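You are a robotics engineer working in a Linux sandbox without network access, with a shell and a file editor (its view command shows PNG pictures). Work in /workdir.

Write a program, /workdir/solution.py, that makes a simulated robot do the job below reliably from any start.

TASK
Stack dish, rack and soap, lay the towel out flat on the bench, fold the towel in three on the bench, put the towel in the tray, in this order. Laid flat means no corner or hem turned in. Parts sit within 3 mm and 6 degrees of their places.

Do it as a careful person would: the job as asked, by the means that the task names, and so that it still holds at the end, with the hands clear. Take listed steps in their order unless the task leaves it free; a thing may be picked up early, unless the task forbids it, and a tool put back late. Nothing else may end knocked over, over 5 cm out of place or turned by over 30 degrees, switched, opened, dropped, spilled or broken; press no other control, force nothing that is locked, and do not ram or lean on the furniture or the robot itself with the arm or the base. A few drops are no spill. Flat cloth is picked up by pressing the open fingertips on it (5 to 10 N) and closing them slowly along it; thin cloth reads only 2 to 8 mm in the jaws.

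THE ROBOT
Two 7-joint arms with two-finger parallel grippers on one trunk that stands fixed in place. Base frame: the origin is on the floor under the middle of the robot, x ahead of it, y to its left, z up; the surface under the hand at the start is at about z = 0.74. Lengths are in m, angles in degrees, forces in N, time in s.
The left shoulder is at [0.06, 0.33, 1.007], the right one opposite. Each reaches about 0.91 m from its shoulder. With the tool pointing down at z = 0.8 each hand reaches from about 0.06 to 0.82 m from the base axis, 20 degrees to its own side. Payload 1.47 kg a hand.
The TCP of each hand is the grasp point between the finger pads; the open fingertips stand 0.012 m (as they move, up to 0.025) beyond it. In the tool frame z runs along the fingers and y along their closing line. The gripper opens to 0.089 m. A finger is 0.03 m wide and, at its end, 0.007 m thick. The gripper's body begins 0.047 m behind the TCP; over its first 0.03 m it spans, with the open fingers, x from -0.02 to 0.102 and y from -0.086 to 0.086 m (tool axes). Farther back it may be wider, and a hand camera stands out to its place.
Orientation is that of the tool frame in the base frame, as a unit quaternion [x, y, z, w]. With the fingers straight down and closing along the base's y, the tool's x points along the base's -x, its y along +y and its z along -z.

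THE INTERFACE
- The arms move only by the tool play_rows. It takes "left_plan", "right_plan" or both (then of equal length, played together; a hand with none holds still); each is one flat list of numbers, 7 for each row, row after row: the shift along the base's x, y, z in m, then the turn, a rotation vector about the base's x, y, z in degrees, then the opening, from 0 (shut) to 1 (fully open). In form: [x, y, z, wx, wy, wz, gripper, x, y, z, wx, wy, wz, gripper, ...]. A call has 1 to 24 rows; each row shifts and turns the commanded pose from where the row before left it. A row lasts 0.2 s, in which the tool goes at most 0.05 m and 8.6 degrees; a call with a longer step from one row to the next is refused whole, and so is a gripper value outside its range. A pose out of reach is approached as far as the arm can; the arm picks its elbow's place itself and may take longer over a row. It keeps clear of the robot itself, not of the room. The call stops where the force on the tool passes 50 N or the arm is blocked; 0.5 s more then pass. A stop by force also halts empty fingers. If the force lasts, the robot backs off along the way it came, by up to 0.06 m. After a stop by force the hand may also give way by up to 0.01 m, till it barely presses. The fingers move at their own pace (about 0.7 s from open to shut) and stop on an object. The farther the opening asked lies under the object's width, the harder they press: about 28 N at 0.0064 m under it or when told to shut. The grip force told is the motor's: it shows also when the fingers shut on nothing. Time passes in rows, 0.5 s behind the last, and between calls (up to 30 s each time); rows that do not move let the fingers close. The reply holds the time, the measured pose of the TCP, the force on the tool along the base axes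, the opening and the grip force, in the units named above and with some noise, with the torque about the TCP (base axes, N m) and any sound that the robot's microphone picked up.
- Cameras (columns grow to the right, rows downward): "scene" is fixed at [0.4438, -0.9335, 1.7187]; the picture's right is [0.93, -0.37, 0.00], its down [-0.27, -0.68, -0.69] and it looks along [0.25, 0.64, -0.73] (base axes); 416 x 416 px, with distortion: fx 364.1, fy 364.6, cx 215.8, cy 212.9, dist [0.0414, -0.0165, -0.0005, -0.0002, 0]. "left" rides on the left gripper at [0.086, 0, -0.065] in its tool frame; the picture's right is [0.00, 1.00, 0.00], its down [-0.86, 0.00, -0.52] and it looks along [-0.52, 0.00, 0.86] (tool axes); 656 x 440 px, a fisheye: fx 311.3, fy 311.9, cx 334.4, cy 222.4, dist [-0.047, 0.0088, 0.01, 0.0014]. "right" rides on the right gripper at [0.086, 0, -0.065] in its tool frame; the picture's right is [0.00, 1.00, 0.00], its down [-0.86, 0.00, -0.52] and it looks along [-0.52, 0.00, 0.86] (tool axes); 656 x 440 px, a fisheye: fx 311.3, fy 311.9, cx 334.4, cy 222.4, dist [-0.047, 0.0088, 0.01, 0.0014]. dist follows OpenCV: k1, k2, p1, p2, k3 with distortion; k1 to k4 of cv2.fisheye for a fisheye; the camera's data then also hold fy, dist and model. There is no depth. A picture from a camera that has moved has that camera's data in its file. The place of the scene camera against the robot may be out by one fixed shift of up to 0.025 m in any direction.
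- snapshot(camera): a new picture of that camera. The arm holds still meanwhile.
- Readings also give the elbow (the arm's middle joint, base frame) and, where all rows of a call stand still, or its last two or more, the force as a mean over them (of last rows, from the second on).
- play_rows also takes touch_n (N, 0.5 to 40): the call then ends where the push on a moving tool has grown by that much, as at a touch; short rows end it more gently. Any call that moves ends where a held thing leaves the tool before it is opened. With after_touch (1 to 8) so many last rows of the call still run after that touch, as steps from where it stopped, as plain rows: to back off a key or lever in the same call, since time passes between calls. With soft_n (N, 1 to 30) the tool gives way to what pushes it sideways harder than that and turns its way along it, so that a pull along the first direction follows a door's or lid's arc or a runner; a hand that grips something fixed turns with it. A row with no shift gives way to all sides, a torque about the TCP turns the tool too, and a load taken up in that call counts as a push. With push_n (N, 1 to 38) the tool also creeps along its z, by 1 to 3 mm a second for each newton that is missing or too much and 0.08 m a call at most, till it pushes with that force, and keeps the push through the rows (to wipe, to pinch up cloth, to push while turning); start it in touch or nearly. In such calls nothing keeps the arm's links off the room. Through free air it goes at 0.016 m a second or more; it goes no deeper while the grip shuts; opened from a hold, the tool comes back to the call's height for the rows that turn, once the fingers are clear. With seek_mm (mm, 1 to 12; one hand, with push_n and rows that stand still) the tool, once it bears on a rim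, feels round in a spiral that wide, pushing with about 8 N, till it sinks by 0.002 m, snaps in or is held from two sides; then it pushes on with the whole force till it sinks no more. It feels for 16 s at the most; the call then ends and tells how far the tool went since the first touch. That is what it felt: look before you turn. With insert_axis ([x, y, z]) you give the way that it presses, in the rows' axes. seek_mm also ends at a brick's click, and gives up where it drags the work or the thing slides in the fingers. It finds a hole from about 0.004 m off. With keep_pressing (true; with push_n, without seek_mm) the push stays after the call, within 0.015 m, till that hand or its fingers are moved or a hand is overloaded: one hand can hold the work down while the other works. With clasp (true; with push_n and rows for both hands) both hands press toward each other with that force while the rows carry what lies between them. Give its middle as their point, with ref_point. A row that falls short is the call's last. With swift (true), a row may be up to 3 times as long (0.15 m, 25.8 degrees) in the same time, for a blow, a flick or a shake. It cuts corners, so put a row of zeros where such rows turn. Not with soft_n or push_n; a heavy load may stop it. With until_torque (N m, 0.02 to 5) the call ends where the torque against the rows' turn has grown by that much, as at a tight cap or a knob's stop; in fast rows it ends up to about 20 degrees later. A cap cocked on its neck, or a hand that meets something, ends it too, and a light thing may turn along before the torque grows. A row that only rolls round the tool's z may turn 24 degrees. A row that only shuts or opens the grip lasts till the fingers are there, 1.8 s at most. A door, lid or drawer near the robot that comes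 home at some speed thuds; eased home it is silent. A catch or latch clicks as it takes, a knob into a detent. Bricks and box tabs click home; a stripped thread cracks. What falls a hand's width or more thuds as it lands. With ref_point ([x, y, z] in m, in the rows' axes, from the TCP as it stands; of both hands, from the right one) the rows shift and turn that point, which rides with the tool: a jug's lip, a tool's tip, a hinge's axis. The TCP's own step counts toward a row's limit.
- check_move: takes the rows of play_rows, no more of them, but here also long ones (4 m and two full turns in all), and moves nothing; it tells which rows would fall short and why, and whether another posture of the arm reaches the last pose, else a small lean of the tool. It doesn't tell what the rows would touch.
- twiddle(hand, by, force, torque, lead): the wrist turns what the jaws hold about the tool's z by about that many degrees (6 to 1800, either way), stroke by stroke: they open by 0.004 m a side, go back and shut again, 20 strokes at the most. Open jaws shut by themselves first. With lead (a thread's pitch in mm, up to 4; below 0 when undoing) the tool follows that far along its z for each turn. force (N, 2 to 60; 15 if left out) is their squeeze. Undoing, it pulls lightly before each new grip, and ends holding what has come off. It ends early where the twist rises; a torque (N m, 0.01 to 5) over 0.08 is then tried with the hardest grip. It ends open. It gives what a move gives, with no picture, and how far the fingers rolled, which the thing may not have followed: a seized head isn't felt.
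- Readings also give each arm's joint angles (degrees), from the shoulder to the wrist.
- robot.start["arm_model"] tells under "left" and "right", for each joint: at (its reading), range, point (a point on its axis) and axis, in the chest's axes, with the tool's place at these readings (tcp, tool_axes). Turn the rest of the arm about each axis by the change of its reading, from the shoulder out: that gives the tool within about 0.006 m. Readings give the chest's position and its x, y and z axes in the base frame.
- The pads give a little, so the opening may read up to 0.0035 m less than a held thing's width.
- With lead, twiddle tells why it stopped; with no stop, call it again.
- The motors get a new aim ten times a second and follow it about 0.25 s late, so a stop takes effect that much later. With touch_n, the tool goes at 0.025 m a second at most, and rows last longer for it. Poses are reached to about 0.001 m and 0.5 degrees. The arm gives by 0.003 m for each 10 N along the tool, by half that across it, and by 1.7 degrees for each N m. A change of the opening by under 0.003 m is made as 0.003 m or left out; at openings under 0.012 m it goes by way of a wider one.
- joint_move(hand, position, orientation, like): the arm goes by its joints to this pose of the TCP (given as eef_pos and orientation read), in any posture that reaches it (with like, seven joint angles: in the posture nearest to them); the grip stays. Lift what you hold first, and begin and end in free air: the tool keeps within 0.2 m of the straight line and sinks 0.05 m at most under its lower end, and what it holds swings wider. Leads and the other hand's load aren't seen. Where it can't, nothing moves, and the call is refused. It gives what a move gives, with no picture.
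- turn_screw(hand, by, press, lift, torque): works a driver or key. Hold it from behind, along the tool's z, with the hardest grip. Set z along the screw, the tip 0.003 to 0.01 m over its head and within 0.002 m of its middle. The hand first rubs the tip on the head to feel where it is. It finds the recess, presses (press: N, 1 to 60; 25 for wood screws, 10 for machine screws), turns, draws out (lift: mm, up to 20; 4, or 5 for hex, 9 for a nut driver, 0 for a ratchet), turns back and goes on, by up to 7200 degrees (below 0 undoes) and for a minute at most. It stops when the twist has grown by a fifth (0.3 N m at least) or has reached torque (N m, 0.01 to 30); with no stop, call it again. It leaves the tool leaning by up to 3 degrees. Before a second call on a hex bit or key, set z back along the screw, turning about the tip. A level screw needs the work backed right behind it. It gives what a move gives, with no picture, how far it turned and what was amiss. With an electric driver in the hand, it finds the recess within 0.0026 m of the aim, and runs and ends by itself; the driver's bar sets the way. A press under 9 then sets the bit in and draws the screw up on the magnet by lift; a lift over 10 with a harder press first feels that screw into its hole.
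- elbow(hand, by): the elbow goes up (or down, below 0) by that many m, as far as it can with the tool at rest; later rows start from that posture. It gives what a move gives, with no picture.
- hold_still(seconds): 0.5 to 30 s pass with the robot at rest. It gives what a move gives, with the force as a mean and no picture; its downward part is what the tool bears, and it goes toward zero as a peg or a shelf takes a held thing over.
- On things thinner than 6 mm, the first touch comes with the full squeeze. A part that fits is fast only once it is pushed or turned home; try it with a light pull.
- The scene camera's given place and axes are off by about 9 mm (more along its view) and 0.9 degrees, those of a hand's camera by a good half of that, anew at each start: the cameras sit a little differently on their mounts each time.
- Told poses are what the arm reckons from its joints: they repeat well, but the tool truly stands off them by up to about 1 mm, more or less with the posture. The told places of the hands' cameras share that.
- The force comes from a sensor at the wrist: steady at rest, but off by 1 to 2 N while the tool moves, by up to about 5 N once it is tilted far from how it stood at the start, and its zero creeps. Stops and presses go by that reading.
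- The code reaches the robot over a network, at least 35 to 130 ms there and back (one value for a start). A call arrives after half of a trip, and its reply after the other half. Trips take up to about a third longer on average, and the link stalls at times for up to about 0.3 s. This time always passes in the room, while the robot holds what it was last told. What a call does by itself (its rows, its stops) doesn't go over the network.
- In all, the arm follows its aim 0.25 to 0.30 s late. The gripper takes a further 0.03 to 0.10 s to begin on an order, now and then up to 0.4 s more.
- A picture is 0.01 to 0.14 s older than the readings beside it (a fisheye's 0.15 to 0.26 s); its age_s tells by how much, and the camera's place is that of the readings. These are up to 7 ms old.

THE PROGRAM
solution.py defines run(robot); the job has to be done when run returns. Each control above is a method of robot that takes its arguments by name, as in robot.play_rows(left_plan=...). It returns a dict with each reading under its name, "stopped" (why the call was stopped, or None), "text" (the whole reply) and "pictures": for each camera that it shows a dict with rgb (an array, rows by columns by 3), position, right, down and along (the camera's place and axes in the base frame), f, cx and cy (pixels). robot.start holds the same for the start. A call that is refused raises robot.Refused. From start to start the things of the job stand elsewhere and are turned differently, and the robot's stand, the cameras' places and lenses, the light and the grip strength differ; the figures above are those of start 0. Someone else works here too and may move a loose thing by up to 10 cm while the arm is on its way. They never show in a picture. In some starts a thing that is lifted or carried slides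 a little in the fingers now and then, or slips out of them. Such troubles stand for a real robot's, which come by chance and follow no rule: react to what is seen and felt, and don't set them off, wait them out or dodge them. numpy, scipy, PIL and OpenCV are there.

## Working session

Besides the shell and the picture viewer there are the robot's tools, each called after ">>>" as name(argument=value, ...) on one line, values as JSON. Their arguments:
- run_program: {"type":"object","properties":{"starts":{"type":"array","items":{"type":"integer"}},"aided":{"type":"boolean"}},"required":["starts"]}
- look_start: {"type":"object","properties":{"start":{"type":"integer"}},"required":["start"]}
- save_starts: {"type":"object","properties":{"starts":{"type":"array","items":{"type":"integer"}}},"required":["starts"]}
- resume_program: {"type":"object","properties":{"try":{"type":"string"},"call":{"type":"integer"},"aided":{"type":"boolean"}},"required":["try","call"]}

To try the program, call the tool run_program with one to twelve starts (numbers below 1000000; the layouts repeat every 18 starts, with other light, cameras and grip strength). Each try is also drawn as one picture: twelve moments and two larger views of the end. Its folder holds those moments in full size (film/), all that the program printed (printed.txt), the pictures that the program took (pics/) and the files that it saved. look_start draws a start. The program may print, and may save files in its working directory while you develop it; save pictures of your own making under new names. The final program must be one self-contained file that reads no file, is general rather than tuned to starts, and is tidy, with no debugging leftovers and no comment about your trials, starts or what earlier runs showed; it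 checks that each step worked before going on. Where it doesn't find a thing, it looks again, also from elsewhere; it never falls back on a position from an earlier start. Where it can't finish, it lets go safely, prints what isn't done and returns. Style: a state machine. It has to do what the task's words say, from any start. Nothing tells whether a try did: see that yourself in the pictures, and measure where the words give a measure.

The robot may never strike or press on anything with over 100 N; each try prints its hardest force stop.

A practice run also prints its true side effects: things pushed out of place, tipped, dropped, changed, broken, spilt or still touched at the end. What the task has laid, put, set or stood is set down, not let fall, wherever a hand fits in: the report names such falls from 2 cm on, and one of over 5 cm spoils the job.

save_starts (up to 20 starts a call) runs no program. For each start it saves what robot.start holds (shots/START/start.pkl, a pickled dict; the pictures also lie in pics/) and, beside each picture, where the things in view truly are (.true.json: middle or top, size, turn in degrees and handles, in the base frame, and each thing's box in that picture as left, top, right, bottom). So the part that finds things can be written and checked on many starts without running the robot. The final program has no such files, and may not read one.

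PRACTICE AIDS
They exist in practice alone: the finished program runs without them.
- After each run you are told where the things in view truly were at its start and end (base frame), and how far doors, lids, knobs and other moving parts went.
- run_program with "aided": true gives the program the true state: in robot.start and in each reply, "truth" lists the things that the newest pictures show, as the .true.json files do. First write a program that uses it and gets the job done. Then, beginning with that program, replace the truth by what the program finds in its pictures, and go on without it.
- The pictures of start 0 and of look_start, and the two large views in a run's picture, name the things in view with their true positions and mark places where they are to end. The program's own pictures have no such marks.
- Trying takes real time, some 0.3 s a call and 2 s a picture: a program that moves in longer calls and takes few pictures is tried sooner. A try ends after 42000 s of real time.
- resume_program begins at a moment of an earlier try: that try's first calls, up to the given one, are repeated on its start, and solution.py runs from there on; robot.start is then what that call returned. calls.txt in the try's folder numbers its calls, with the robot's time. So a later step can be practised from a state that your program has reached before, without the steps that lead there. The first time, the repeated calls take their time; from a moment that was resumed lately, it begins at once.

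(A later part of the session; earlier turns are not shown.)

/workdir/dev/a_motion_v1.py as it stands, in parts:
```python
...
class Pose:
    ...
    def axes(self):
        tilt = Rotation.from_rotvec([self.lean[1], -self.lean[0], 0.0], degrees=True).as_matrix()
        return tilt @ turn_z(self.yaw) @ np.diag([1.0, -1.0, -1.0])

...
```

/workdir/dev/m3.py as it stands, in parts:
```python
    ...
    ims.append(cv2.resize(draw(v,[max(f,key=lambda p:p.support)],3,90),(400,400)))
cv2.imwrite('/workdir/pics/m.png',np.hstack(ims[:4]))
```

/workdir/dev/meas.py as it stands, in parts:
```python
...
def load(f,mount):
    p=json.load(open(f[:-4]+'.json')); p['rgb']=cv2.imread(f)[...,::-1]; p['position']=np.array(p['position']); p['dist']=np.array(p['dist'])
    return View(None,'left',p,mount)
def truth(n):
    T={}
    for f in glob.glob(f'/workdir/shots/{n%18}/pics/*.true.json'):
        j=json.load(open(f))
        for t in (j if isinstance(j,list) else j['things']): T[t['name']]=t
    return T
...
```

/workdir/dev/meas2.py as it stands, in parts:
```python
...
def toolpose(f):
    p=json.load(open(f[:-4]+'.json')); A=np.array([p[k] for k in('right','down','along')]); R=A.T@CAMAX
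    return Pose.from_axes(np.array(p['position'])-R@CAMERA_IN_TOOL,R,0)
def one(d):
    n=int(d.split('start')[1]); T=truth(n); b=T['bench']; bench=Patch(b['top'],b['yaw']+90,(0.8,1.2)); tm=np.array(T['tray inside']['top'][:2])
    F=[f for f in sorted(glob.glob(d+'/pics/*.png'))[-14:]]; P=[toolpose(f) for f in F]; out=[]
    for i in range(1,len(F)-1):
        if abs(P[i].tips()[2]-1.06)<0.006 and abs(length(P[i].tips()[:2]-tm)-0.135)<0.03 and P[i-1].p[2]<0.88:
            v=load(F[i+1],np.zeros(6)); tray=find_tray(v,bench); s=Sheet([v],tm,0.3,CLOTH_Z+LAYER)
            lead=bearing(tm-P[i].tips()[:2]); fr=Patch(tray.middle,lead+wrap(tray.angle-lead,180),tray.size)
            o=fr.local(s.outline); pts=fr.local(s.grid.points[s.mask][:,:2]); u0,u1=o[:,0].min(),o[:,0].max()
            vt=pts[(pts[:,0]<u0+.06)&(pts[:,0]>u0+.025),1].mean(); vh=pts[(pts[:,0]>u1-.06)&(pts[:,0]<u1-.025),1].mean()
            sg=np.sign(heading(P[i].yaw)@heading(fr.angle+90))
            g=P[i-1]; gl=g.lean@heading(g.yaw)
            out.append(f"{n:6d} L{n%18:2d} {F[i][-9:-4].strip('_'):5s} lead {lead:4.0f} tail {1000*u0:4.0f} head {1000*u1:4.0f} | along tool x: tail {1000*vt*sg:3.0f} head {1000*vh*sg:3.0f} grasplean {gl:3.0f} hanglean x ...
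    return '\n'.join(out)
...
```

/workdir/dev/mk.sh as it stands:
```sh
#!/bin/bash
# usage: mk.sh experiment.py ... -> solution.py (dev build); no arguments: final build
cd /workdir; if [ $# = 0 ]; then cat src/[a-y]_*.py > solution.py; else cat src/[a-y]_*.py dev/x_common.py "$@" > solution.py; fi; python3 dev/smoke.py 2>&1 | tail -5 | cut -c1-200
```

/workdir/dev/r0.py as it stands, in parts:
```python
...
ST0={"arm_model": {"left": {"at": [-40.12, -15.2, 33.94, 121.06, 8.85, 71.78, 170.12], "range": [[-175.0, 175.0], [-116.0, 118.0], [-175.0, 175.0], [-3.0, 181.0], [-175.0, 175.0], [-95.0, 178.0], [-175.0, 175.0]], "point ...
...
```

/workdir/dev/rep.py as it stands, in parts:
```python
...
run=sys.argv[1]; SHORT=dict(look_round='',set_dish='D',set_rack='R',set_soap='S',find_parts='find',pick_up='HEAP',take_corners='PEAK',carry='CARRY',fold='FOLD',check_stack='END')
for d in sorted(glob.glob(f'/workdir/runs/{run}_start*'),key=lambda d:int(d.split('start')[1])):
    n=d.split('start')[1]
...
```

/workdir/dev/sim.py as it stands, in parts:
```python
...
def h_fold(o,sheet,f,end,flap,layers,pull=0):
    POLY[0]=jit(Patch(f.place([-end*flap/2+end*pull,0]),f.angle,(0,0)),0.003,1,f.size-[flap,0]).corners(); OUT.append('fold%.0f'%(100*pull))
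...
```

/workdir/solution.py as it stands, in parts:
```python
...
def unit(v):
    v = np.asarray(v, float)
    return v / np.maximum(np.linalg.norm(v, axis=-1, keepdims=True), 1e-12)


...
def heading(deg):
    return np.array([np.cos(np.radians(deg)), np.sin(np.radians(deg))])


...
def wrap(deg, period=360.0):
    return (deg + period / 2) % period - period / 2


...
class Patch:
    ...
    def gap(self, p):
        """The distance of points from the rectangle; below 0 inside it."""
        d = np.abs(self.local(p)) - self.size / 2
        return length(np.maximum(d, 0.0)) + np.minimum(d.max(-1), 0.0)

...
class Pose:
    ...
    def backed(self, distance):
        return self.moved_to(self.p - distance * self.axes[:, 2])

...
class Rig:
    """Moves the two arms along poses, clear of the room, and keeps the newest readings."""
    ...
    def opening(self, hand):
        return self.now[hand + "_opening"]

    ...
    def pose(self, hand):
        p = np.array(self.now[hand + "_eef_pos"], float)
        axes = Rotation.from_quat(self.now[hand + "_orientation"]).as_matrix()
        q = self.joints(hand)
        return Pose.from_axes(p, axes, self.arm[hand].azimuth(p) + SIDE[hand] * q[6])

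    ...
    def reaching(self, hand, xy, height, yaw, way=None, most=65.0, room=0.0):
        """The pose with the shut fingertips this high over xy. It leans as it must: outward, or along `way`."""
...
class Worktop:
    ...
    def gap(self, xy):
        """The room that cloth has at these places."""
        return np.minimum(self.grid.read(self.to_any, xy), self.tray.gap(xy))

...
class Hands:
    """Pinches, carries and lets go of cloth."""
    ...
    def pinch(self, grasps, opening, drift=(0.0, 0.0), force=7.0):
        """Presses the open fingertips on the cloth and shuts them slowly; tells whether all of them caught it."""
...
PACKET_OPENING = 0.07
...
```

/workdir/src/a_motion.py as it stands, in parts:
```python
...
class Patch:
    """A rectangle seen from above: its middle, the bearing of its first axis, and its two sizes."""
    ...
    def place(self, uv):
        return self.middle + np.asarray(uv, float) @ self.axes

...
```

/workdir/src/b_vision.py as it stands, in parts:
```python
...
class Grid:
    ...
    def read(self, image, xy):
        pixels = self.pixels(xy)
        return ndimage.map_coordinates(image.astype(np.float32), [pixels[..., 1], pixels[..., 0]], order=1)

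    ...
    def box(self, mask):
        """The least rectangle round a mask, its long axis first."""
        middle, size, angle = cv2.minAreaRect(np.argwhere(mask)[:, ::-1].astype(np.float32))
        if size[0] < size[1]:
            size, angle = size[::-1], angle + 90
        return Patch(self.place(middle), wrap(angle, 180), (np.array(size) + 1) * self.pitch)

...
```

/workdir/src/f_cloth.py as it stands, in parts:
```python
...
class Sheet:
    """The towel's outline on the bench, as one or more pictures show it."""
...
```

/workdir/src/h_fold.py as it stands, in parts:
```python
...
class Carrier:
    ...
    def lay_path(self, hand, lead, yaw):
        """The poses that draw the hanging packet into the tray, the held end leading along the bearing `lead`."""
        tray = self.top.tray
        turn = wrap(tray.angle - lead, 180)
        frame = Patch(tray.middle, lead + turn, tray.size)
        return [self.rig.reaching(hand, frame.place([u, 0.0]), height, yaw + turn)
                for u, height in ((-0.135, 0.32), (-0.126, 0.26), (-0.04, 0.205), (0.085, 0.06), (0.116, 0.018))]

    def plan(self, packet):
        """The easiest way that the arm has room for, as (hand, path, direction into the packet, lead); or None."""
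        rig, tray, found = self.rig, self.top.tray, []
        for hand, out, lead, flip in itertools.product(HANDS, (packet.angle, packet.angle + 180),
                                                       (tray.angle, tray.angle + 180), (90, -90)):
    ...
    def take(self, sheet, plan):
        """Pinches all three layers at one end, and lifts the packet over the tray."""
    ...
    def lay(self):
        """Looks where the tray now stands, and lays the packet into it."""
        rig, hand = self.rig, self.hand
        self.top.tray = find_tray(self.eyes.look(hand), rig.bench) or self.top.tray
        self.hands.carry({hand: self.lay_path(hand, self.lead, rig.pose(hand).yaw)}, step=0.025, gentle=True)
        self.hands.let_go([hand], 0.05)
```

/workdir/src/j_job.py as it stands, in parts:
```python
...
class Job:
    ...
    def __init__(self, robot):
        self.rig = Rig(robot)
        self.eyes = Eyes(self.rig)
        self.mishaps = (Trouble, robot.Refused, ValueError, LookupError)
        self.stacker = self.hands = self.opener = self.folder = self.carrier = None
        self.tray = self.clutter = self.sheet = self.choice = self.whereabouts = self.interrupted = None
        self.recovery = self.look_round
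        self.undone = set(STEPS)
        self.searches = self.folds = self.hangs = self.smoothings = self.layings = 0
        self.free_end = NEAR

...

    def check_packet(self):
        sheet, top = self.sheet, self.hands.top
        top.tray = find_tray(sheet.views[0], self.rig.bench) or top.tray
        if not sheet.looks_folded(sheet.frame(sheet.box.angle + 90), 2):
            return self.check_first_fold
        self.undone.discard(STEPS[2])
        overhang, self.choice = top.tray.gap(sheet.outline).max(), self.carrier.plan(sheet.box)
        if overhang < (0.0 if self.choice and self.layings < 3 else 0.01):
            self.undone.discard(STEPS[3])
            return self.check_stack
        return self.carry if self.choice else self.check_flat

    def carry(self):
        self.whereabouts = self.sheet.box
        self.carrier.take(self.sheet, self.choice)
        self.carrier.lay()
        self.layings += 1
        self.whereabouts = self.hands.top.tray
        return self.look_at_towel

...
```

```bash
cd /workdir && cat > dev/chk.py <<'EOF'
import sys
exec(open('/workdir/dev/meas2.py').read().split("def one(d)")[0])
run=sys.argv[1]; rows=[]
for d in sorted(glob.glob(f'/workdir/runs/{run}_start*')):
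    n=int(d.split('start')[1]); b=truth(n)['bench']; bench=Patch(b['top'],b['yaw']+90,(0.8,1.2))
    f=sorted(glob.glob(d+'/pics/*.png')); hi=[x for x in f[-26:] if abs(json.load(open(x[:-4]+'.json'))['position'][2]-1.2)<0.004]
    S=[Sheet([load(x,np.zeros(6))],bench.place([-.15,0]),.65) for x in hi]
    k=max(i for i,s in enumerate(S) if s.area>0.105); row=[]
    for x in (hi[k],hi[k+1],hi[k+2],hi[-1]):
        im=cv2.resize(cv2.imread(x)[0:250,180:490],None,fx=.64,fy=.64,interpolation=cv2.INTER_AREA)
        cv2.putText(im,f"{n} {x.split('/')[-1][:3]}",(3,12),0,0.4,(0,255,255),1); row.append(im)
    print(n,*[np.round(1000*S[i].box.size).astype(int) for i in (k,k+1,k+2,-1)])
    rows.append(np.hstack(row))
if len(rows)%2: rows.append(0*rows[0])
cv2.imwrite('/workdir/pics/m.png',np.hstack([np.vstack(rows[::2]),np.vstack(rows[1::2])]))
EOF
python3 dev/chk.py 044
```

```text
123460 [397 301] [306 264] [314 136] [322 148]
180003 [404 305] [311 269] [318 140] [315 145]
270006 [400 302] [308 268] [314 142] [313 137]
360007 [397 296] [301 266] [311 134] [311 141]
450008 [402 299] [305 267] [314 137] [315 144]
540009 [398 302] [306 264] [316 134] [307 142]
630010 [394 295] [303 264] [303 136] [306 157]
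654335 [400 303] [308 270] [320 134] [325 147]
720011 [392 296] [300 260] [308 132] [314 137]
810013 [396 300] [306 266] [314 136] [320 144]
900014 [400 302] [306 266] [316 136] [314 143]
990015 [404 304] [310 272] [324 136] [317 155]
```

View /workdir/pics/m.png

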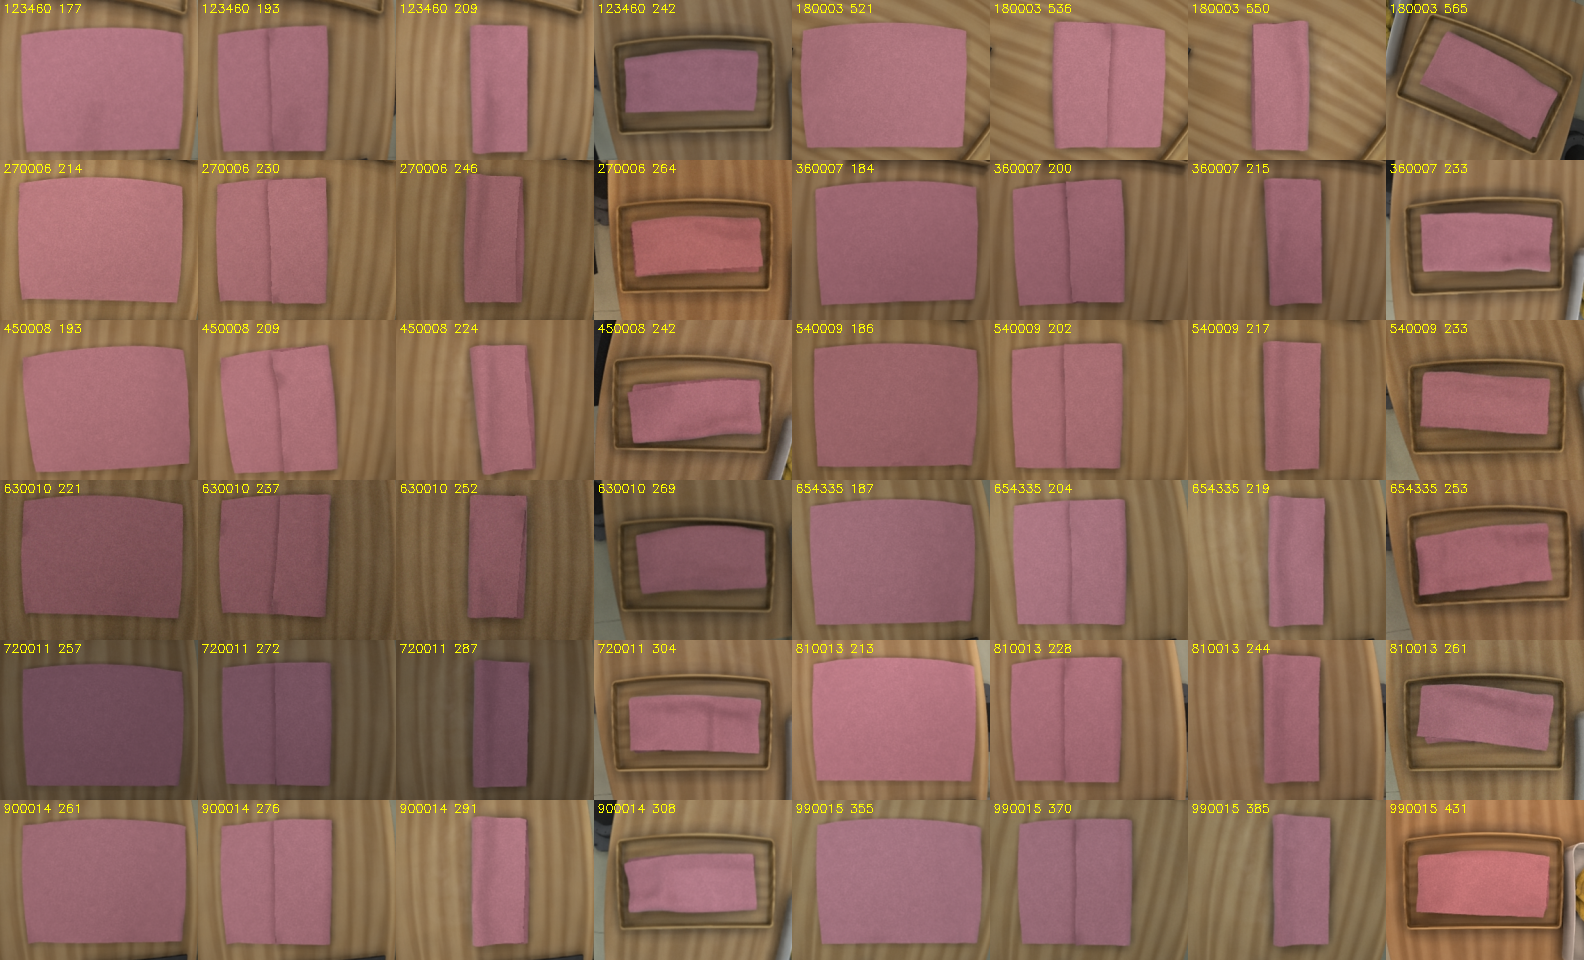

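```bash
cd /workdir && cp solution.py dev/solution_044.py && cp -r src dev/src_044 && (grep "^ST0=" dev/r0.py | sed 's/^/false=False\n/'; cat <<'EOF'
def run(robot):
    for k,v in ST0.items(): robot.start.setdefault(k,v)
    rig=Rig(robot); H=Hands.__new__(Hands); H.rig=rig
    rig.bench=Patch((0.9,0),0,(3,3))
    g=rig.pose('right').backed(-0.07); c=unit(g.axes[:2,1]); inward=c*np.sign(c@g.lean)
    ok=H.pinch({'right':g},PACKET_OPENING,0.0*inward,8.0)
    print(ok,rig.opening('right'))
EOF
) > dev/r7.py && cat src/[a-y]_*.py dev/r7.py > solution.py && python3 -c "import solution" && sed -n 250,263p solution.py && sed -n 1526,1528p solution.py; for s in 990015 123460 654335; do grep snapshot runs/044_start$s/calls.txt | tail -8 | cut -d' ' -f1 | tr '\n' ' '; echo; ls runs/044_start$s/pics/*.png | tail -8 | xargs -n1 basename | tr '\n' ' '; echo; done
```

```text
class Rig:
    """Moves the two arms along poses, clear of the room, and keeps the newest readings."""

    SHELF_FROM, SHELF_Z = 0.03, 1.37

    def __init__(self, robot):
        self.robot = robot
        self.now = start = robot.start
        self.bench = None
        self.arm = {h: Arm(start["arm_model"][h], np.array(start["chest position"]), start["chest axes"], SIDE[h])
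                    for h in HANDS}
        self.grip = {h: 0.0 if start[h + "_finger_force"] > 3 else min(1.0, self.opening(h) / FULL_OPENING)
                     for h in HANDS}

    def holding(self):
        return [h for h in HANDS if self.rig.grip[h] == 0 and self.rig.opening(h) > 0.0015]

350 356 359 368 371 377 383 386 
396_right.png 402_right.png 405_right.png 415_right.png 418_right.png 425_right.png 431_right.png 434_left.png 
174 177 184 189 192 198 204 207 
209_left.png 212_right.png 220_right.png 226_right.png 229_right.png 235_right.png 242_right.png 245_left.png 
183 186 193 199 202 208 214 217 
219_left.png 222_right.png 230_right.png 237_right.png 240_right.png 247_right.png 253_right.png 256_left.png 
```

>>> resume_program(try="044_start654335", call=202)

```text
start 654335: the program ran to its end; ended at 437 s after 4 calls; force stops 0; side effects: guest towel is still touched; picture: runs/045_start654335/film.png
truly, at the start (base frame, m): white soap dish middle [0.546, 0.438, 0.763], turned -106.0 degrees; slatted soap rack middle [0.419, 0.416, 0.756], turned -82.0 degrees; green soap middle [0.352, 0.256, 0.762], turned -104.0 degrees; towel middle [0.47, -0.041, 0.766], its own corners [[0.483, -0.135, 0.743], [0.53, -0.038, 0.743], [0.51, 0.083, 0.743], [0.44, -0.132, 0.776]], 20% lying open; bench top [0.684, 0.023, 0.74], turned -81.0 degrees; tray inside top [0.552, -0.337, 0.745], turned -89.0 degrees; tray middle [0.552, -0.337, 0.754], turned -89.0 degrees; small black work board middle [0.449, 0.358, 0.746], turned -82.0 degrees
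truly, at the end (base frame, m): white soap dish middle [0.537, 0.384, 0.763], turned -82.0 degrees; slatted soap rack middle [0.537, 0.384, 0.768], turned -82.0 degrees; green soap middle [0.538, 0.383, 0.789], turned -82.0 degrees; towel middle [0.557, -0.334, 0.759], its own corners [[0.692, -0.282, 0.772], [0.426, -0.299, 0.774], [0.421, -0.389, 0.797], [0.702, -0.39, 0.769]], 31% lying open; bench top [0.684, 0.023, 0.74], turned -81.0 degrees; tray inside top [0.566, -0.337, 0.745], turned -89.0 degrees; tray middle [0.566, -0.337, 0.754], turned -89.0 degrees; small black work board middle [0.449, 0.358, 0.746], turned -82.0 degrees
True 0.0115
```

>>> resume_program(try="044_start123460", call=192)

```text
start 123460: the program ran to its end; ended at 433 s after 4 calls; force stops 0; side effects: guest towel is still touched; picture: runs/046_start123460/film.png
truly, at the start (base frame, m): white soap dish middle [0.553, 0.39, 0.763], turned -33.0 degrees; slatted soap rack middle [0.451, 0.29, 0.762], turned 99.0 degrees; green soap middle [0.353, 0.304, 0.765], turned -44.0 degrees; towel middle [0.457, 0.017, 0.765], its own corners [[0.46, -0.077, 0.743], [0.519, 0.008, 0.743], [0.506, 0.13, 0.743], [0.421, -0.049, 0.786]], 20% lying open; bench top [0.667, -0.029, 0.74], turned -91.0 degrees; tray inside top [0.475, -0.307, 0.745], turned -99.0 degrees; small black work board middle [0.455, 0.308, 0.746], turned -74.0 degrees; tray middle [0.475, -0.307, 0.754], turned -99.0 degrees
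truly, at the end (base frame, m): white soap dish middle [0.547, 0.349, 0.763], turned -74.0 degrees; slatted soap rack middle [0.548, 0.349, 0.768], turned 106.0 degrees; green soap middle [0.547, 0.348, 0.789], turned -74.0 degrees; towel middle [0.479, -0.284, 0.758], its own corners [[0.592, -0.391, 0.753], [0.333, -0.291, 0.776], [0.366, -0.209, 0.791], [0.626, -0.295, 0.766]], 30% lying open; bench top [0.667, -0.029, 0.74], turned -91.0 degrees; tray inside top [0.483, -0.309, 0.745], turned -100.0 degrees; tray middle [0.483, -0.309, 0.754], turned -100.0 degrees; small black work board middle [0.455, 0.308, 0.746], turned -74.0 degrees
True 0.0092
```

```bash
cd /workdir && python3 - <<'EOF'
def sub(f,a,b):
    s=open(f).read(); assert s.count(a)==1,(f,a,s.count(a)); open(f,'w').write(s.replace(a,b))
sub('src/h_fold.py','''        """The poses that draw the hanging packet into the tray, the held end leading along the bearing `lead`."""
        tray = self.top.tray
        turn = wrap(tray.angle - lead, 180)
        frame = Patch(tray.middle, lead + turn, tray.size)
        return [self.rig.reaching(hand, frame.place([u, 0.0]), height, yaw + turn)
                for u, height in ((-0.135, 0.32), (-0.126, 0.26), (-0.04, 0.205), (0.085, 0.06), (0.116, 0.018))]
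''','''        """The poses that draw the hanging packet into the tray, the held end leading along the bearing `lead`.

        The free end tends to settle toward the camera's side, so it is set down a little to the other.
        """
        tray = self.top.tray
        turn = wrap(tray.angle - lead, 180)
        frame = Patch(tray.middle, lead + turn, tray.size)
        return [self.rig.reaching(hand, frame.place([u, 0.0]) - aside * heading(yaw + turn), height, yaw + turn)
                for u, aside, height in ((-0.139, 0.012, 0.32), (-0.131, 0.012, 0.26), (-0.047, 0.009, 0.205),
                                         (0.077, 0.002, 0.06), (0.108, 0.0, 0.018))]
''')
sub('src/j_job.py','self.smoothings = self.layings = 0','self.smoothings = self.retakes = 0')
sub('src/j_job.py','''    def check_packet(self):
''','''    def check_packet(self):
        """A pinch in the tray drags it along, so a packet that just leans on its wall is retaken twice at most."""
''')
sub('src/j_job.py','self.layings < 3','self.retakes < 2')
sub('src/j_job.py','''        self.whereabouts = self.sheet.box
        self.carrier.take(self.sheet, self.choice)
        self.carrier.lay()
        self.layings += 1
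''','''        self.whereabouts = self.sheet.box
        if self.hands.top.tray.gap(self.sheet.box.middle) < 0:
            self.retakes += 1
        self.carrier.take(self.sheet, self.choice)
        self.carrier.lay()
''')
EOF
dev/mk.sh; diff dev/solution_044.py solution.py | grep -c '^[<>]'; awk 'length>120' solution.py | wc -l; grep -n layings solution.py; tail -3 solution.py; python3 -c "print([n%18 for n in (1803,3612,5413,7215,9016,10817,12600,14401,16202,18004,19805,21614)])"
```

```text
smoke ok
18
0

def run(robot):
    Job(robot).run()
[3, 12, 13, 15, 16, 17, 0, 1, 2, 4, 5, 14]
```

>>> run_program(starts=[1803,3612,5413,7215,9016,10817,12600,14401,16202,18004,19805,21614], aided=false)

```text
start 1803: the program ran to its end; ended at 435 s after 207 calls; force stops 0; side effects: none; picture: runs/047_start1803/film.png
truly, at the start (base frame, m): white soap dish middle [0.394, 0.759, 0.763], turned -102.0 degrees; slatted soap rack middle [0.3, 0.663, 0.762], turned -66.0 degrees; green soap middle [0.214, 0.61, 0.765], turned 109.0 degrees; towel middle [0.562, 0.38, 0.765], its own corners [[0.591, 0.294, 0.743], [0.626, 0.394, 0.743], [0.591, 0.499, 0.743], [0.537, 0.304, 0.786]], 20% lying open; bench top [0.689, 0.444, 0.74], turned -59.0 degrees; tray inside top [0.718, 0.084, 0.745], turned -71.0 degrees; tray middle [0.718, 0.084, 0.754], turned -71.0 degrees; small black work board middle [0.311, 0.667, 0.746], turned -68.0 degrees
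truly, at the end (base frame, m): white soap dish middle [0.399, 0.72, 0.763], turned -68.0 degrees; slatted soap rack middle [0.4, 0.719, 0.768], turned -68.0 degrees; green soap middle [0.4, 0.719, 0.789], turned 111.0 degrees; towel middle [0.719, 0.076, 0.754], its own corners [[0.566, 0.095, 0.763], [0.854, 0.151, 0.77], [0.87, 0.045, 0.754], [0.592, -0.007, 0.757]], 34% lying open; bench top [0.689, 0.444, 0.74], turned -59.0 degrees; tray inside top [0.718, 0.084, 0.745], turned -71.0 degrees; small black work board middle [0.311, 0.667, 0.746], turned -68.0 degrees
set_rack: the left arm finds no way
Done.

start 3612: the program ran to its end; ended at 416 s after 197 calls; force stops 0; side effects: none; picture: runs/047_start3612/film.png
truly, at the start (base frame, m): white soap dish middle [0.602, 0.281, 0.762], turned 72.0 degrees; slatted soap rack middle [0.443, 0.323, 0.762], turned -78.0 degrees; green soap middle [0.348, 0.292, 0.765], turned -103.0 degrees; towel middle [0.433, -0.014, 0.766], its own corners [[0.418, -0.109, 0.743], [0.492, -0.032, 0.744], [0.506, 0.105, 0.743], [0.411, -0.082, 0.798]], 20% lying open; bench top [0.638, -0.116, 0.74], turned -96.0 degrees; tray inside top [0.452, -0.358, 0.745], turned -103.0 degrees; small black work board middle [0.451, 0.275, 0.746], turned -99.0 degrees; tray middle [0.452, -0.358, 0.754], turned -103.0 degrees
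truly, at the end (base frame, m): white soap dish middle [0.553, 0.275, 0.763], turned 81.0 degrees; slatted soap rack middle [0.552, 0.275, 0.768], turned -99.0 degrees; green soap middle [0.553, 0.275, 0.789], turned -99.0 degrees; towel middle [0.47, -0.358, 0.755], its own corners [[0.591, -0.459, 0.755], [0.309, -0.379, 0.76], [0.339, -0.283, 0.763], [0.618, -0.361, 0.768]], 33% lying open; bench top [0.638, -0.116, 0.74], turned -96.0 degrees; tray inside top [0.452, -0.358, 0.745], turned -103.0 degrees; tray middle [0.452, -0.358, 0.754], turned -103.0 degrees; small black work board middle [0.451, 0.275, 0.746], turned -99.0 degrees
Done.

start 5413: the program ran to its end; ended at 426 s after 201 calls; force stops 0; side effects: none; picture: runs/047_start5413/film.png
truly, at the start (base frame, m): white soap dish middle [0.587, 0.408, 0.763], turned 95.0 degrees; slatted soap rack middle [0.459, 0.256, 0.756], turned -82.0 degrees; green soap middle [0.374, 0.354, 0.765], turned 42.0 degrees; towel middle [0.551, 0.037, 0.767], its own corners [[0.547, -0.051, 0.743], [0.617, 0.029, 0.744], [0.614, 0.137, 0.743], [0.525, -0.043, 0.791]], 20% lying open; bench top [0.719, 0.005, 0.74], turned -84.0 degrees; tray inside top [0.596, -0.314, 0.745], turned -89.0 degrees; small black work board middle [0.46, 0.338, 0.746], turned -84.0 degrees; tray middle [0.596, -0.314, 0.754], turned -89.0 degrees
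truly, at the end (base frame, m): white soap dish middle [0.561, 0.365, 0.763], turned 96.0 degrees; slatted soap rack middle [0.562, 0.366, 0.768], turned -84.0 degrees; green soap middle [0.562, 0.365, 0.789], turned 96.0 degrees; towel middle [0.605, -0.31, 0.755], its own corners [[0.738, -0.38, 0.763], [0.448, -0.355, 0.759], [0.458, -0.251, 0.758], [0.747, -0.272, 0.769]], 34% lying open; bench top [0.719, 0.005, 0.74], turned -84.0 degrees; tray inside top [0.596, -0.314, 0.745], turned -89.0 degrees; small black work board middle [0.46, 0.338, 0.746], turned -84.0 degrees; tray middle [0.596, -0.314, 0.754], turned -89.0 degrees
Done.

start 7215: the program ran to its end; ended at 493 s after 252 calls; force stops 0; side effects: none; picture: runs/047_start7215/film.png
truly, at the start (base frame, m): white soap dish middle [0.614, 0.096, 0.763], turned -144.0 degrees; slatted soap rack middle [0.488, 0.168, 0.756], turned 77.0 degrees; green soap middle [0.388, 0.192, 0.765], turned 67.0 degrees; towel middle [0.45, -0.067, 0.767], its own corners [[0.429, -0.155, 0.743], [0.51, -0.088, 0.743], [0.531, 0.025, 0.743], [0.418, -0.137, 0.796]], 20% lying open; bench top [0.655, -0.194, 0.74], turned -99.0 degrees; tray inside top [0.443, -0.53, 0.745], turned -103.0 degrees; tray middle [0.443, -0.53, 0.754], turned -103.0 degrees; small black work board middle [0.522, 0.202, 0.746], turned -107.0 degrees
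truly, at the end (base frame, m): white soap dish middle [0.614, 0.191, 0.763], turned -107.0 degrees; slatted soap rack middle [0.614, 0.191, 0.768], turned 72.0 degrees; green soap middle [0.615, 0.19, 0.789], turned 73.0 degrees; towel middle [0.435, -0.547, 0.755], its own corners [[0.582, -0.514, 0.766], [0.292, -0.476, 0.76], [0.284, -0.586, 0.769], [0.573, -0.622, 0.766]], 34% lying open; bench top [0.655, -0.194, 0.74], turned -99.0 degrees; tray inside top [0.443, -0.53, 0.745], turned -103.0 degrees; small black work board middle [0.522, 0.202, 0.746], turned -107.0 degrees; tray middle [0.443, -0.53, 0.754], turned -103.0 degrees
set_rack: a move was stopped: stopped in row 13 (left hand): the held thing left the tool; the commanded pose is now the measured one
set_rack: a move was stopped: stopped in row 6 (left hand): the held thing left the tool; the commanded pose is now the measured one
Done.

start 9016: the program ran to its end; ended at 427 s after 203 calls; force stops 0; side effects: none; picture: runs/047_start9016/film.png
truly, at the start (base frame, m): white soap dish middle [0.553, 0.39, 0.763], turned -33.0 degrees; slatted soap rack middle [0.451, 0.29, 0.762], turned 99.0 degrees; green soap middle [0.353, 0.304, 0.765], turned -44.0 degrees; towel middle [0.457, 0.017, 0.765], its own corners [[0.46, -0.077, 0.743], [0.519, 0.008, 0.743], [0.506, 0.13, 0.743], [0.421, -0.049, 0.786]], 20% lying open; bench top [0.667, -0.029, 0.74], turned -91.0 degrees; tray inside top [0.475, -0.307, 0.745], turned -99.0 degrees; small black work board middle [0.455, 0.308, 0.746], turned -74.0 degrees; tray middle [0.475, -0.307, 0.754], turned -99.0 degrees
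truly, at the end (base frame, m): white soap dish middle [0.549, 0.346, 0.763], turned -75.0 degrees; slatted soap rack middle [0.55, 0.346, 0.768], turned 106.0 degrees; green soap middle [0.55, 0.346, 0.789], turned -75.0 degrees; towel middle [0.491, -0.295, 0.756], its own corners [[0.605, -0.39, 0.76], [0.337, -0.316, 0.765], [0.36, -0.213, 0.765], [0.637, -0.297, 0.766]], 32% lying open; bench top [0.667, -0.029, 0.74], turned -91.0 degrees; tray inside top [0.475, -0.307, 0.745], turned -99.0 degrees; small black work board middle [0.455, 0.308, 0.746], turned -74.0 degrees; tray middle [0.475, -0.307, 0.754], turned -99.0 degrees
Done.

start 10817: the program ran to its end; ended at 436 s after 205 calls; force stops 0; side effects: none; picture: runs/047_start10817/film.png
truly, at the start (base frame, m): white soap dish middle [0.546, 0.438, 0.763], turned -106.0 degrees; slatted soap rack middle [0.419, 0.416, 0.756], turned -82.0 degrees; green soap middle [0.352, 0.256, 0.762], turned -104.0 degrees; towel middle [0.47, -0.041, 0.766], its own corners [[0.483, -0.135, 0.743], [0.53, -0.038, 0.743], [0.51, 0.083, 0.743], [0.44, -0.132, 0.776]], 20% lying open; bench top [0.684, 0.023, 0.74], turned -81.0 degrees; tray inside top [0.552, -0.337, 0.745], turned -89.0 degrees; small black work board middle [0.449, 0.358, 0.746], turned -82.0 degrees
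truly, at the end (base frame, m): white soap dish middle [0.535, 0.385, 0.763], turned -82.0 degrees; slatted soap rack middle [0.536, 0.386, 0.768], turned -82.0 degrees; green soap middle [0.536, 0.384, 0.789], turned -82.0 degrees; towel middle [0.56, -0.351, 0.754], its own corners [[0.692, -0.276, 0.758], [0.405, -0.321, 0.751], [0.429, -0.425, 0.77], [0.713, -0.378, 0.765]], 35% lying open; bench top [0.684, 0.023, 0.74], turned -81.0 degrees; tray inside top [0.552, -0.337, 0.745], turned -89.0 degrees; small black work board middle [0.449, 0.358, 0.746], turned -82.0 degrees; tray middle [0.552, -0.337, 0.754], turned -89.0 degrees
Done.

start 12600: the program ran to its end; ended at 495 s after 226 calls; force stops 0; side effects: none; picture: runs/047_start12600/film.png
truly, at the start (base frame, m): white soap dish middle [0.648, 0.344, 0.762], turned 146.0 degrees; slatted soap rack middle [0.499, 0.274, 0.762], turned -81.0 degrees; green soap middle [0.407, 0.263, 0.765], turned -87.0 degrees; towel middle [0.526, 0.056, 0.764], its own corners [[0.499, -0.046, 0.743], [0.585, 0.03, 0.743], [0.617, 0.137, 0.743], [0.449, 0.002, 0.772]], 21% lying open; bench top [0.699, -0.065, 0.74], turned -94.0 degrees; tray inside top [0.519, -0.361, 0.745], turned -104.0 degrees; small black work board middle [0.511, 0.275, 0.746], turned -83.0 degrees; tray middle [0.519, -0.361, 0.754], turned -104.0 degrees
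truly, at the end (base frame, m): white soap dish middle [0.609, 0.301, 0.763], turned 96.0 degrees; slatted soap rack middle [0.61, 0.301, 0.768], turned -84.0 degrees; green soap middle [0.61, 0.301, 0.789], turned -84.0 degrees; towel middle [0.52, -0.349, 0.755], its own corners [[0.67, -0.331, 0.769], [0.389, -0.266, 0.756], [0.36, -0.374, 0.767], [0.646, -0.436, 0.762]], 33% lying open; bench top [0.699, -0.065, 0.74], turned -94.0 degrees; tray inside top [0.519, -0.361, 0.745], turned -104.0 degrees; small black work board middle [0.511, 0.275, 0.746], turned -83.0 degrees; tray middle [0.519, -0.361, 0.754], turned -104.0 degrees
set_rack: the rack has been moved
set_rack: the rack has been moved
Done.

start 14401: the program ran to its end; ended at 465 s after 216 calls; force stops 0; side effects: none; picture: runs/047_start14401/film.png
truly, at the start (base frame, m): white soap dish middle [0.473, 0.37, 0.763], turned -91.0 degrees; slatted soap rack middle [0.371, 0.372, 0.762], turned -89.0 degrees; green soap middle [0.273, 0.317, 0.765], turned -173.0 degrees; towel middle [0.47, 0.044, 0.764], its own corners [[0.491, -0.057, 0.743], [0.532, 0.046, 0.743], [0.497, 0.182, 0.743], [0.455, -0.027, 0.8]], 22% lying open; bench top [0.637, 0.022, 0.74], turned -87.0 degrees; tray inside top [0.487, -0.32, 0.745], turned -95.0 degrees; tray middle [0.487, -0.32, 0.754], turned -95.0 degrees; small black work board middle [0.383, 0.371, 0.746], turned -91.0 degrees
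truly, at the end (base frame, m): white soap dish middle [0.473, 0.37, 0.763], turned -91.0 degrees; slatted soap rack middle [0.473, 0.369, 0.768], turned -91.0 degrees; green soap middle [0.473, 0.369, 0.789], turned -91.0 degrees; towel middle [0.506, -0.322, 0.755], its own corners [[0.647, -0.397, 0.758], [0.35, -0.368, 0.763], [0.365, -0.264, 0.768], [0.657, -0.296, 0.769]], 33% lying open; bench top [0.637, 0.022, 0.74], turned -87.0 degrees; tray inside top [0.487, -0.32, 0.745], turned -95.0 degrees; small black work board middle [0.383, 0.371, 0.746], turned -91.0 degrees; tray middle [0.487, -0.32, 0.754], turned -95.0 degrees
set_rack: a move was stopped: stopped in row 11 (left hand): the held thing left the tool; the commanded pose is now the measured one
fold: the hem was not caught
Done.

start 16202: the program ran to its end; ended at 413 s after 197 calls; force stops 0; side effects: none; picture: runs/047_start16202/film.png
truly, at the start (base frame, m): white soap dish middle [0.583, 0.5, 0.762], turned -2.0 degrees; slatted soap rack middle [0.602, 0.347, 0.756], turned 103.0 degrees; green soap middle [0.411, 0.318, 0.765], turned 172.0 degrees; towel middle [0.575, 0.139, 0.767], its own corners [[0.577, 0.049, 0.743], [0.642, 0.133, 0.743], [0.635, 0.26, 0.743], [0.564, 0.068, 0.788]], 20% lying open; bench top [0.749, 0.095, 0.74], turned -78.0 degrees; tray inside top [0.637, -0.241, 0.745], turned -76.0 degrees; small black work board middle [0.462, 0.394, 0.746], turned -78.0 degrees; tray middle [0.637, -0.241, 0.754], turned -76.0 degrees
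truly, at the end (base frame, m): white soap dish middle [0.454, 0.424, 0.763], turned 12.0 degrees; slatted soap rack middle [0.455, 0.423, 0.768], turned 12.0 degrees; green soap middle [0.455, 0.423, 0.789], turned -168.0 degrees; towel middle [0.641, -0.24, 0.756], its own corners [[0.516, -0.333, 0.757], [0.785, -0.231, 0.769], [0.753, -0.136, 0.762], [0.48, -0.233, 0.76]], 32% lying open; bench top [0.749, 0.095, 0.74], turned -78.0 degrees; tray inside top [0.637, -0.241, 0.745], turned -76.0 degrees; small black work board middle [0.462, 0.394, 0.746], turned -78.0 degrees; tray middle [0.637, -0.241, 0.754], turned -76.0 degrees
Done.

start 18004: the program ran to its end; ended at 488 s after 238 calls; force stops 0; side effects: none; picture: runs/047_start18004/film.png
truly, at the start (base frame, m): white soap dish middle [0.567, 0.298, 0.763], turned -174.0 degrees; slatted soap rack middle [0.556, 0.164, 0.756], turned -94.0 degrees; green soap middle [0.344, 0.207, 0.765], turned -88.0 degrees; towel middle [0.455, -0.039, 0.764], its own corners [[0.434, -0.144, 0.743], [0.516, -0.063, 0.743], [0.536, 0.065, 0.743], [0.388, -0.096, 0.771]], 21% lying open; bench top [0.668, -0.126, 0.74], turned -92.0 degrees; tray inside top [0.481, -0.457, 0.745], turned -79.0 degrees; small black work board middle [0.448, 0.218, 0.746], turned -84.0 degrees
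truly, at the end (base frame, m): white soap dish middle [0.436, 0.233, 0.763], turned 97.0 degrees; slatted soap rack middle [0.435, 0.234, 0.768], turned -83.0 degrees; green soap middle [0.435, 0.234, 0.789], turned -83.0 degrees; towel middle [0.492, -0.469, 0.755], its own corners [[0.356, -0.55, 0.754], [0.638, -0.482, 0.771], [0.616, -0.38, 0.763], [0.338, -0.445, 0.775]], 33% lying open; bench top [0.668, -0.126, 0.74], turned -92.0 degrees; tray inside top [0.481, -0.457, 0.745], turned -79.0 degrees; small black work board middle [0.448, 0.218, 0.746], turned -84.0 degrees; tray middle [0.481, -0.457, 0.754], turned -79.0 degrees
Done.

start 19805: the program ran to its end; ended at 453 s after 221 calls; force stops 0; side effects: none; picture: runs/047_start19805/film.png
truly, at the start (base frame, m): white soap dish middle [0.534, 0.354, 0.762], turned 53.0 degrees; slatted soap rack middle [0.386, 0.231, 0.756], turned -101.0 degrees; green soap middle [0.309, 0.297, 0.765], turned -101.0 degrees; towel middle [0.371, -0.081, 0.759], its own corners [[0.384, -0.185, 0.743], [0.444, -0.097, 0.743], [0.434, 0.01, 0.746], [0.219, -0.088, 0.743]], 32% lying open; bench top [0.615, -0.083, 0.74], turned -91.0 degrees; tray inside top [0.415, -0.415, 0.745], turned -87.0 degrees; small black work board middle [0.413, 0.285, 0.746], turned -97.0 degrees; tray middle [0.415, -0.415, 0.754], turned -87.0 degrees
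truly, at the end (base frame, m): white soap dish middle [0.506, 0.287, 0.763], turned 83.0 degrees; slatted soap rack middle [0.505, 0.287, 0.768], turned -97.0 degrees; green soap middle [0.505, 0.287, 0.789], turned -97.0 degrees; towel middle [0.416, -0.416, 0.755], its own corners [[0.264, -0.358, 0.771], [0.558, -0.354, 0.755], [0.558, -0.456, 0.766], [0.272, -0.472, 0.754]], 34% lying open; bench top [0.615, -0.083, 0.74], turned -91.0 degrees; tray inside top [0.415, -0.415, 0.745], turned -87.0 degrees; small black work board middle [0.413, 0.285, 0.746], turned -97.0 degrees; tray middle [0.415, -0.415, 0.754], turned -87.0 degrees
Done.

start 21614: the program ran to its end; ended at 420 s after 193 calls; force stops 0; side effects: none; picture: runs/047_start21614/film.png
truly, at the start (base frame, m): white soap dish middle [0.57, 0.221, 0.763], turned 84.0 degrees; slatted soap rack middle [0.452, 0.28, 0.762], turned -83.0 degrees; green soap middle [0.362, 0.209, 0.765], turned -25.0 degrees; towel middle [0.566, -0.028, 0.765], its own corners [[0.553, -0.131, 0.743], [0.63, -0.045, 0.743], [0.64, 0.073, 0.743], [0.526, -0.098, 0.783]], 21% lying open; bench top [0.71, -0.047, 0.74], turned -87.0 degrees; tray inside top [0.551, -0.361, 0.745], turned -80.0 degrees; small black work board middle [0.464, 0.281, 0.746], turned -85.0 degrees; tray middle [0.551, -0.361, 0.754], turned -80.0 degrees
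truly, at the end (base frame, m): white soap dish middle [0.565, 0.289, 0.763], turned 95.0 degrees; slatted soap rack middle [0.565, 0.29, 0.768], turned -85.0 degrees; green soap middle [0.564, 0.29, 0.789], turned -85.0 degrees; towel middle [0.548, -0.361, 0.755], its own corners [[0.418, -0.435, 0.77], [0.7, -0.38, 0.757], [0.685, -0.273, 0.764], [0.398, -0.334, 0.762]], 34% lying open; bench top [0.71, -0.047, 0.74], turned -87.0 degrees; tray inside top [0.551, -0.361, 0.745], turned -80.0 degrees; small black work board middle [0.464, 0.281, 0.746], turned -85.0 degrees; tray middle [0.551, -0.361, 0.754], turned -80.0 degrees
Done.
```

```bash
cd /workdir && cmp solution.py runs/047_start1803/solution.py && echo "solution.py = run 047" && python3 dev/chk.py 047 && python3 dev/meas2.py 047 | sed 's/grasplean.*sg/sg/' && OMP_NUM_THREADS=1 timeout 450 python3 dev/meas.py 047 | sed 's/free.*r-d/r-d/'
```

```text
solution.py = run 047
10817 [402 304] [308 268] [318 140] [312 143]
12600 [410 311] [316 276] [324 140] [317 141]
14401 [394 300] [306 262] [310 136] [314 136]
16202 [403 305] [310 271] [322 137] [311 143]
18004 [400 300] [306 268] [318 135] [317 145]
1803 [406 304] [309 272] [318 142] [314 147]
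19805 [402 302] [308 268] [320 136] [316 139]
21614 [404 306] [308 268] [318 138] [313 139]
3612 [407 309] [314 271] [320 141] [319 142]
5413 [398 302] [306 268] [322 133] [319 143]
7215 [404 302] [308 272] [318 141] [314 144]
9016 [407 307] [312 273] [323 138] [320 150]
 10817 L17 right lead    5 tail -147 head  165 | along tool x: tail -28 head   3 sg +1 over  -9
 12600 L 0 right lead   -9 tail -159 head  152 | along tool x: tail  13 head  19 sg +1 over -21
 14401 L 1 right lead   -6 tail -133 head  175 | along tool x: tail  -1 head  -3 sg +1 over  -7
 16202 L 2 right lead    8 tail -153 head  156 | along tool x: tail   2 head -15 sg -1 over -27
 18004 L 4 right lead    7 tail -148 head  163 | along tool x: tail  16 head  10 sg -1 over -20
  1803 L 3 left  lead -156 tail -160 head  157 | along tool x: tail  32 head  -8 sg +1 over  -6
 19805 L 5 right lead   -5 tail -158 head  152 | along tool x: tail  -2 head   3 sg -1 over -24
 21614 L14 right lead -160 tail -152 head  155 | along tool x: tail  -5 head   3 sg +1 over -28
  3612 L12 right lead   -7 tail -141 head  175 | along tool x: tail  10 head  -3 sg +1 over  -8
  5413 L13 right lead    5 tail -153 head  160 | along tool x: tail  10 head  -2 sg +1 over -23
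  7215 L15 right lead   -9 tail -162 head  154 | along tool x: tail -26 head  -8 sg +1 over  -9
  9016 L16 right lead   -6 tail -142 head  171 | along tool x: tail  23 head   3 sg +1 over -11
10817 r-d [1.  0.7] s-d [ 1. -1.] |s-d| 1.4 |s-r| 1.7 sup [1.0, 1.0, 1.0]
12600 r-d [0.4 0.6] s-d [0.8 0.9] |s-d| 1.2 |s-r| 0.5 sup [1.0, 1.0, 1.0]
14401 r-d [ 0.1 -0.5] s-d [-0.  -1.6] |s-d| 1.6 |s-r| 1.0 sup [1.0, 1.0, 1.0]
16202 r-d [ 0.3 -1. ] s-d [ 0.2 -0.7] |s-d| 0.7 |s-r| 0.4 sup [1.0, 1.0, 1.0]
18004 r-d [-0.9  0.8] s-d [-0.9  0.5] |s-d| 1.1 |s-r| 0.4 sup [1.0, 0.92, 1.0]
1803 r-d [ 1.  -0.2] s-d [ 0.8 -0.2] |s-d| 0.8 |s-r| 0.2 sup [1.0, 1.0, 1.0]
19805 r-d [-0.6  0.4] s-d [-0.2  0.2] |s-d| 0.3 |s-r| 0.4 sup [1.0, 0.97, 1.0]
21614 r-d [1.  0.3] s-d [-0.1  0.6] |s-d| 0.6 |s-r| 1.1 sup [1.0, 1.0, 1.0]
3612 r-d [-0.7 -0.3] s-d [ 0.2 -0.2] |s-d| 0.3 |s-r| 0.9 sup [1.0, 1.0, 1.0]
5413 r-d [0.9 0.7] s-d [ 1.1 -0.4] |s-d| 1.2 |s-r| 1.1 sup [1.0, 1.0, 1.0]
7215 r-d [-0.2  0. ] s-d [ 0.4 -1.3] |s-d| 1.3 |s-r| 1.4 sup [1.0, 1.0, 1.0]
9016 r-d [ 0.7 -0.2] s-d [ 0.8 -0.4] |s-d| 0.9 |s-r| 0.2 sup [1.0, 1.0, 1.0]
```

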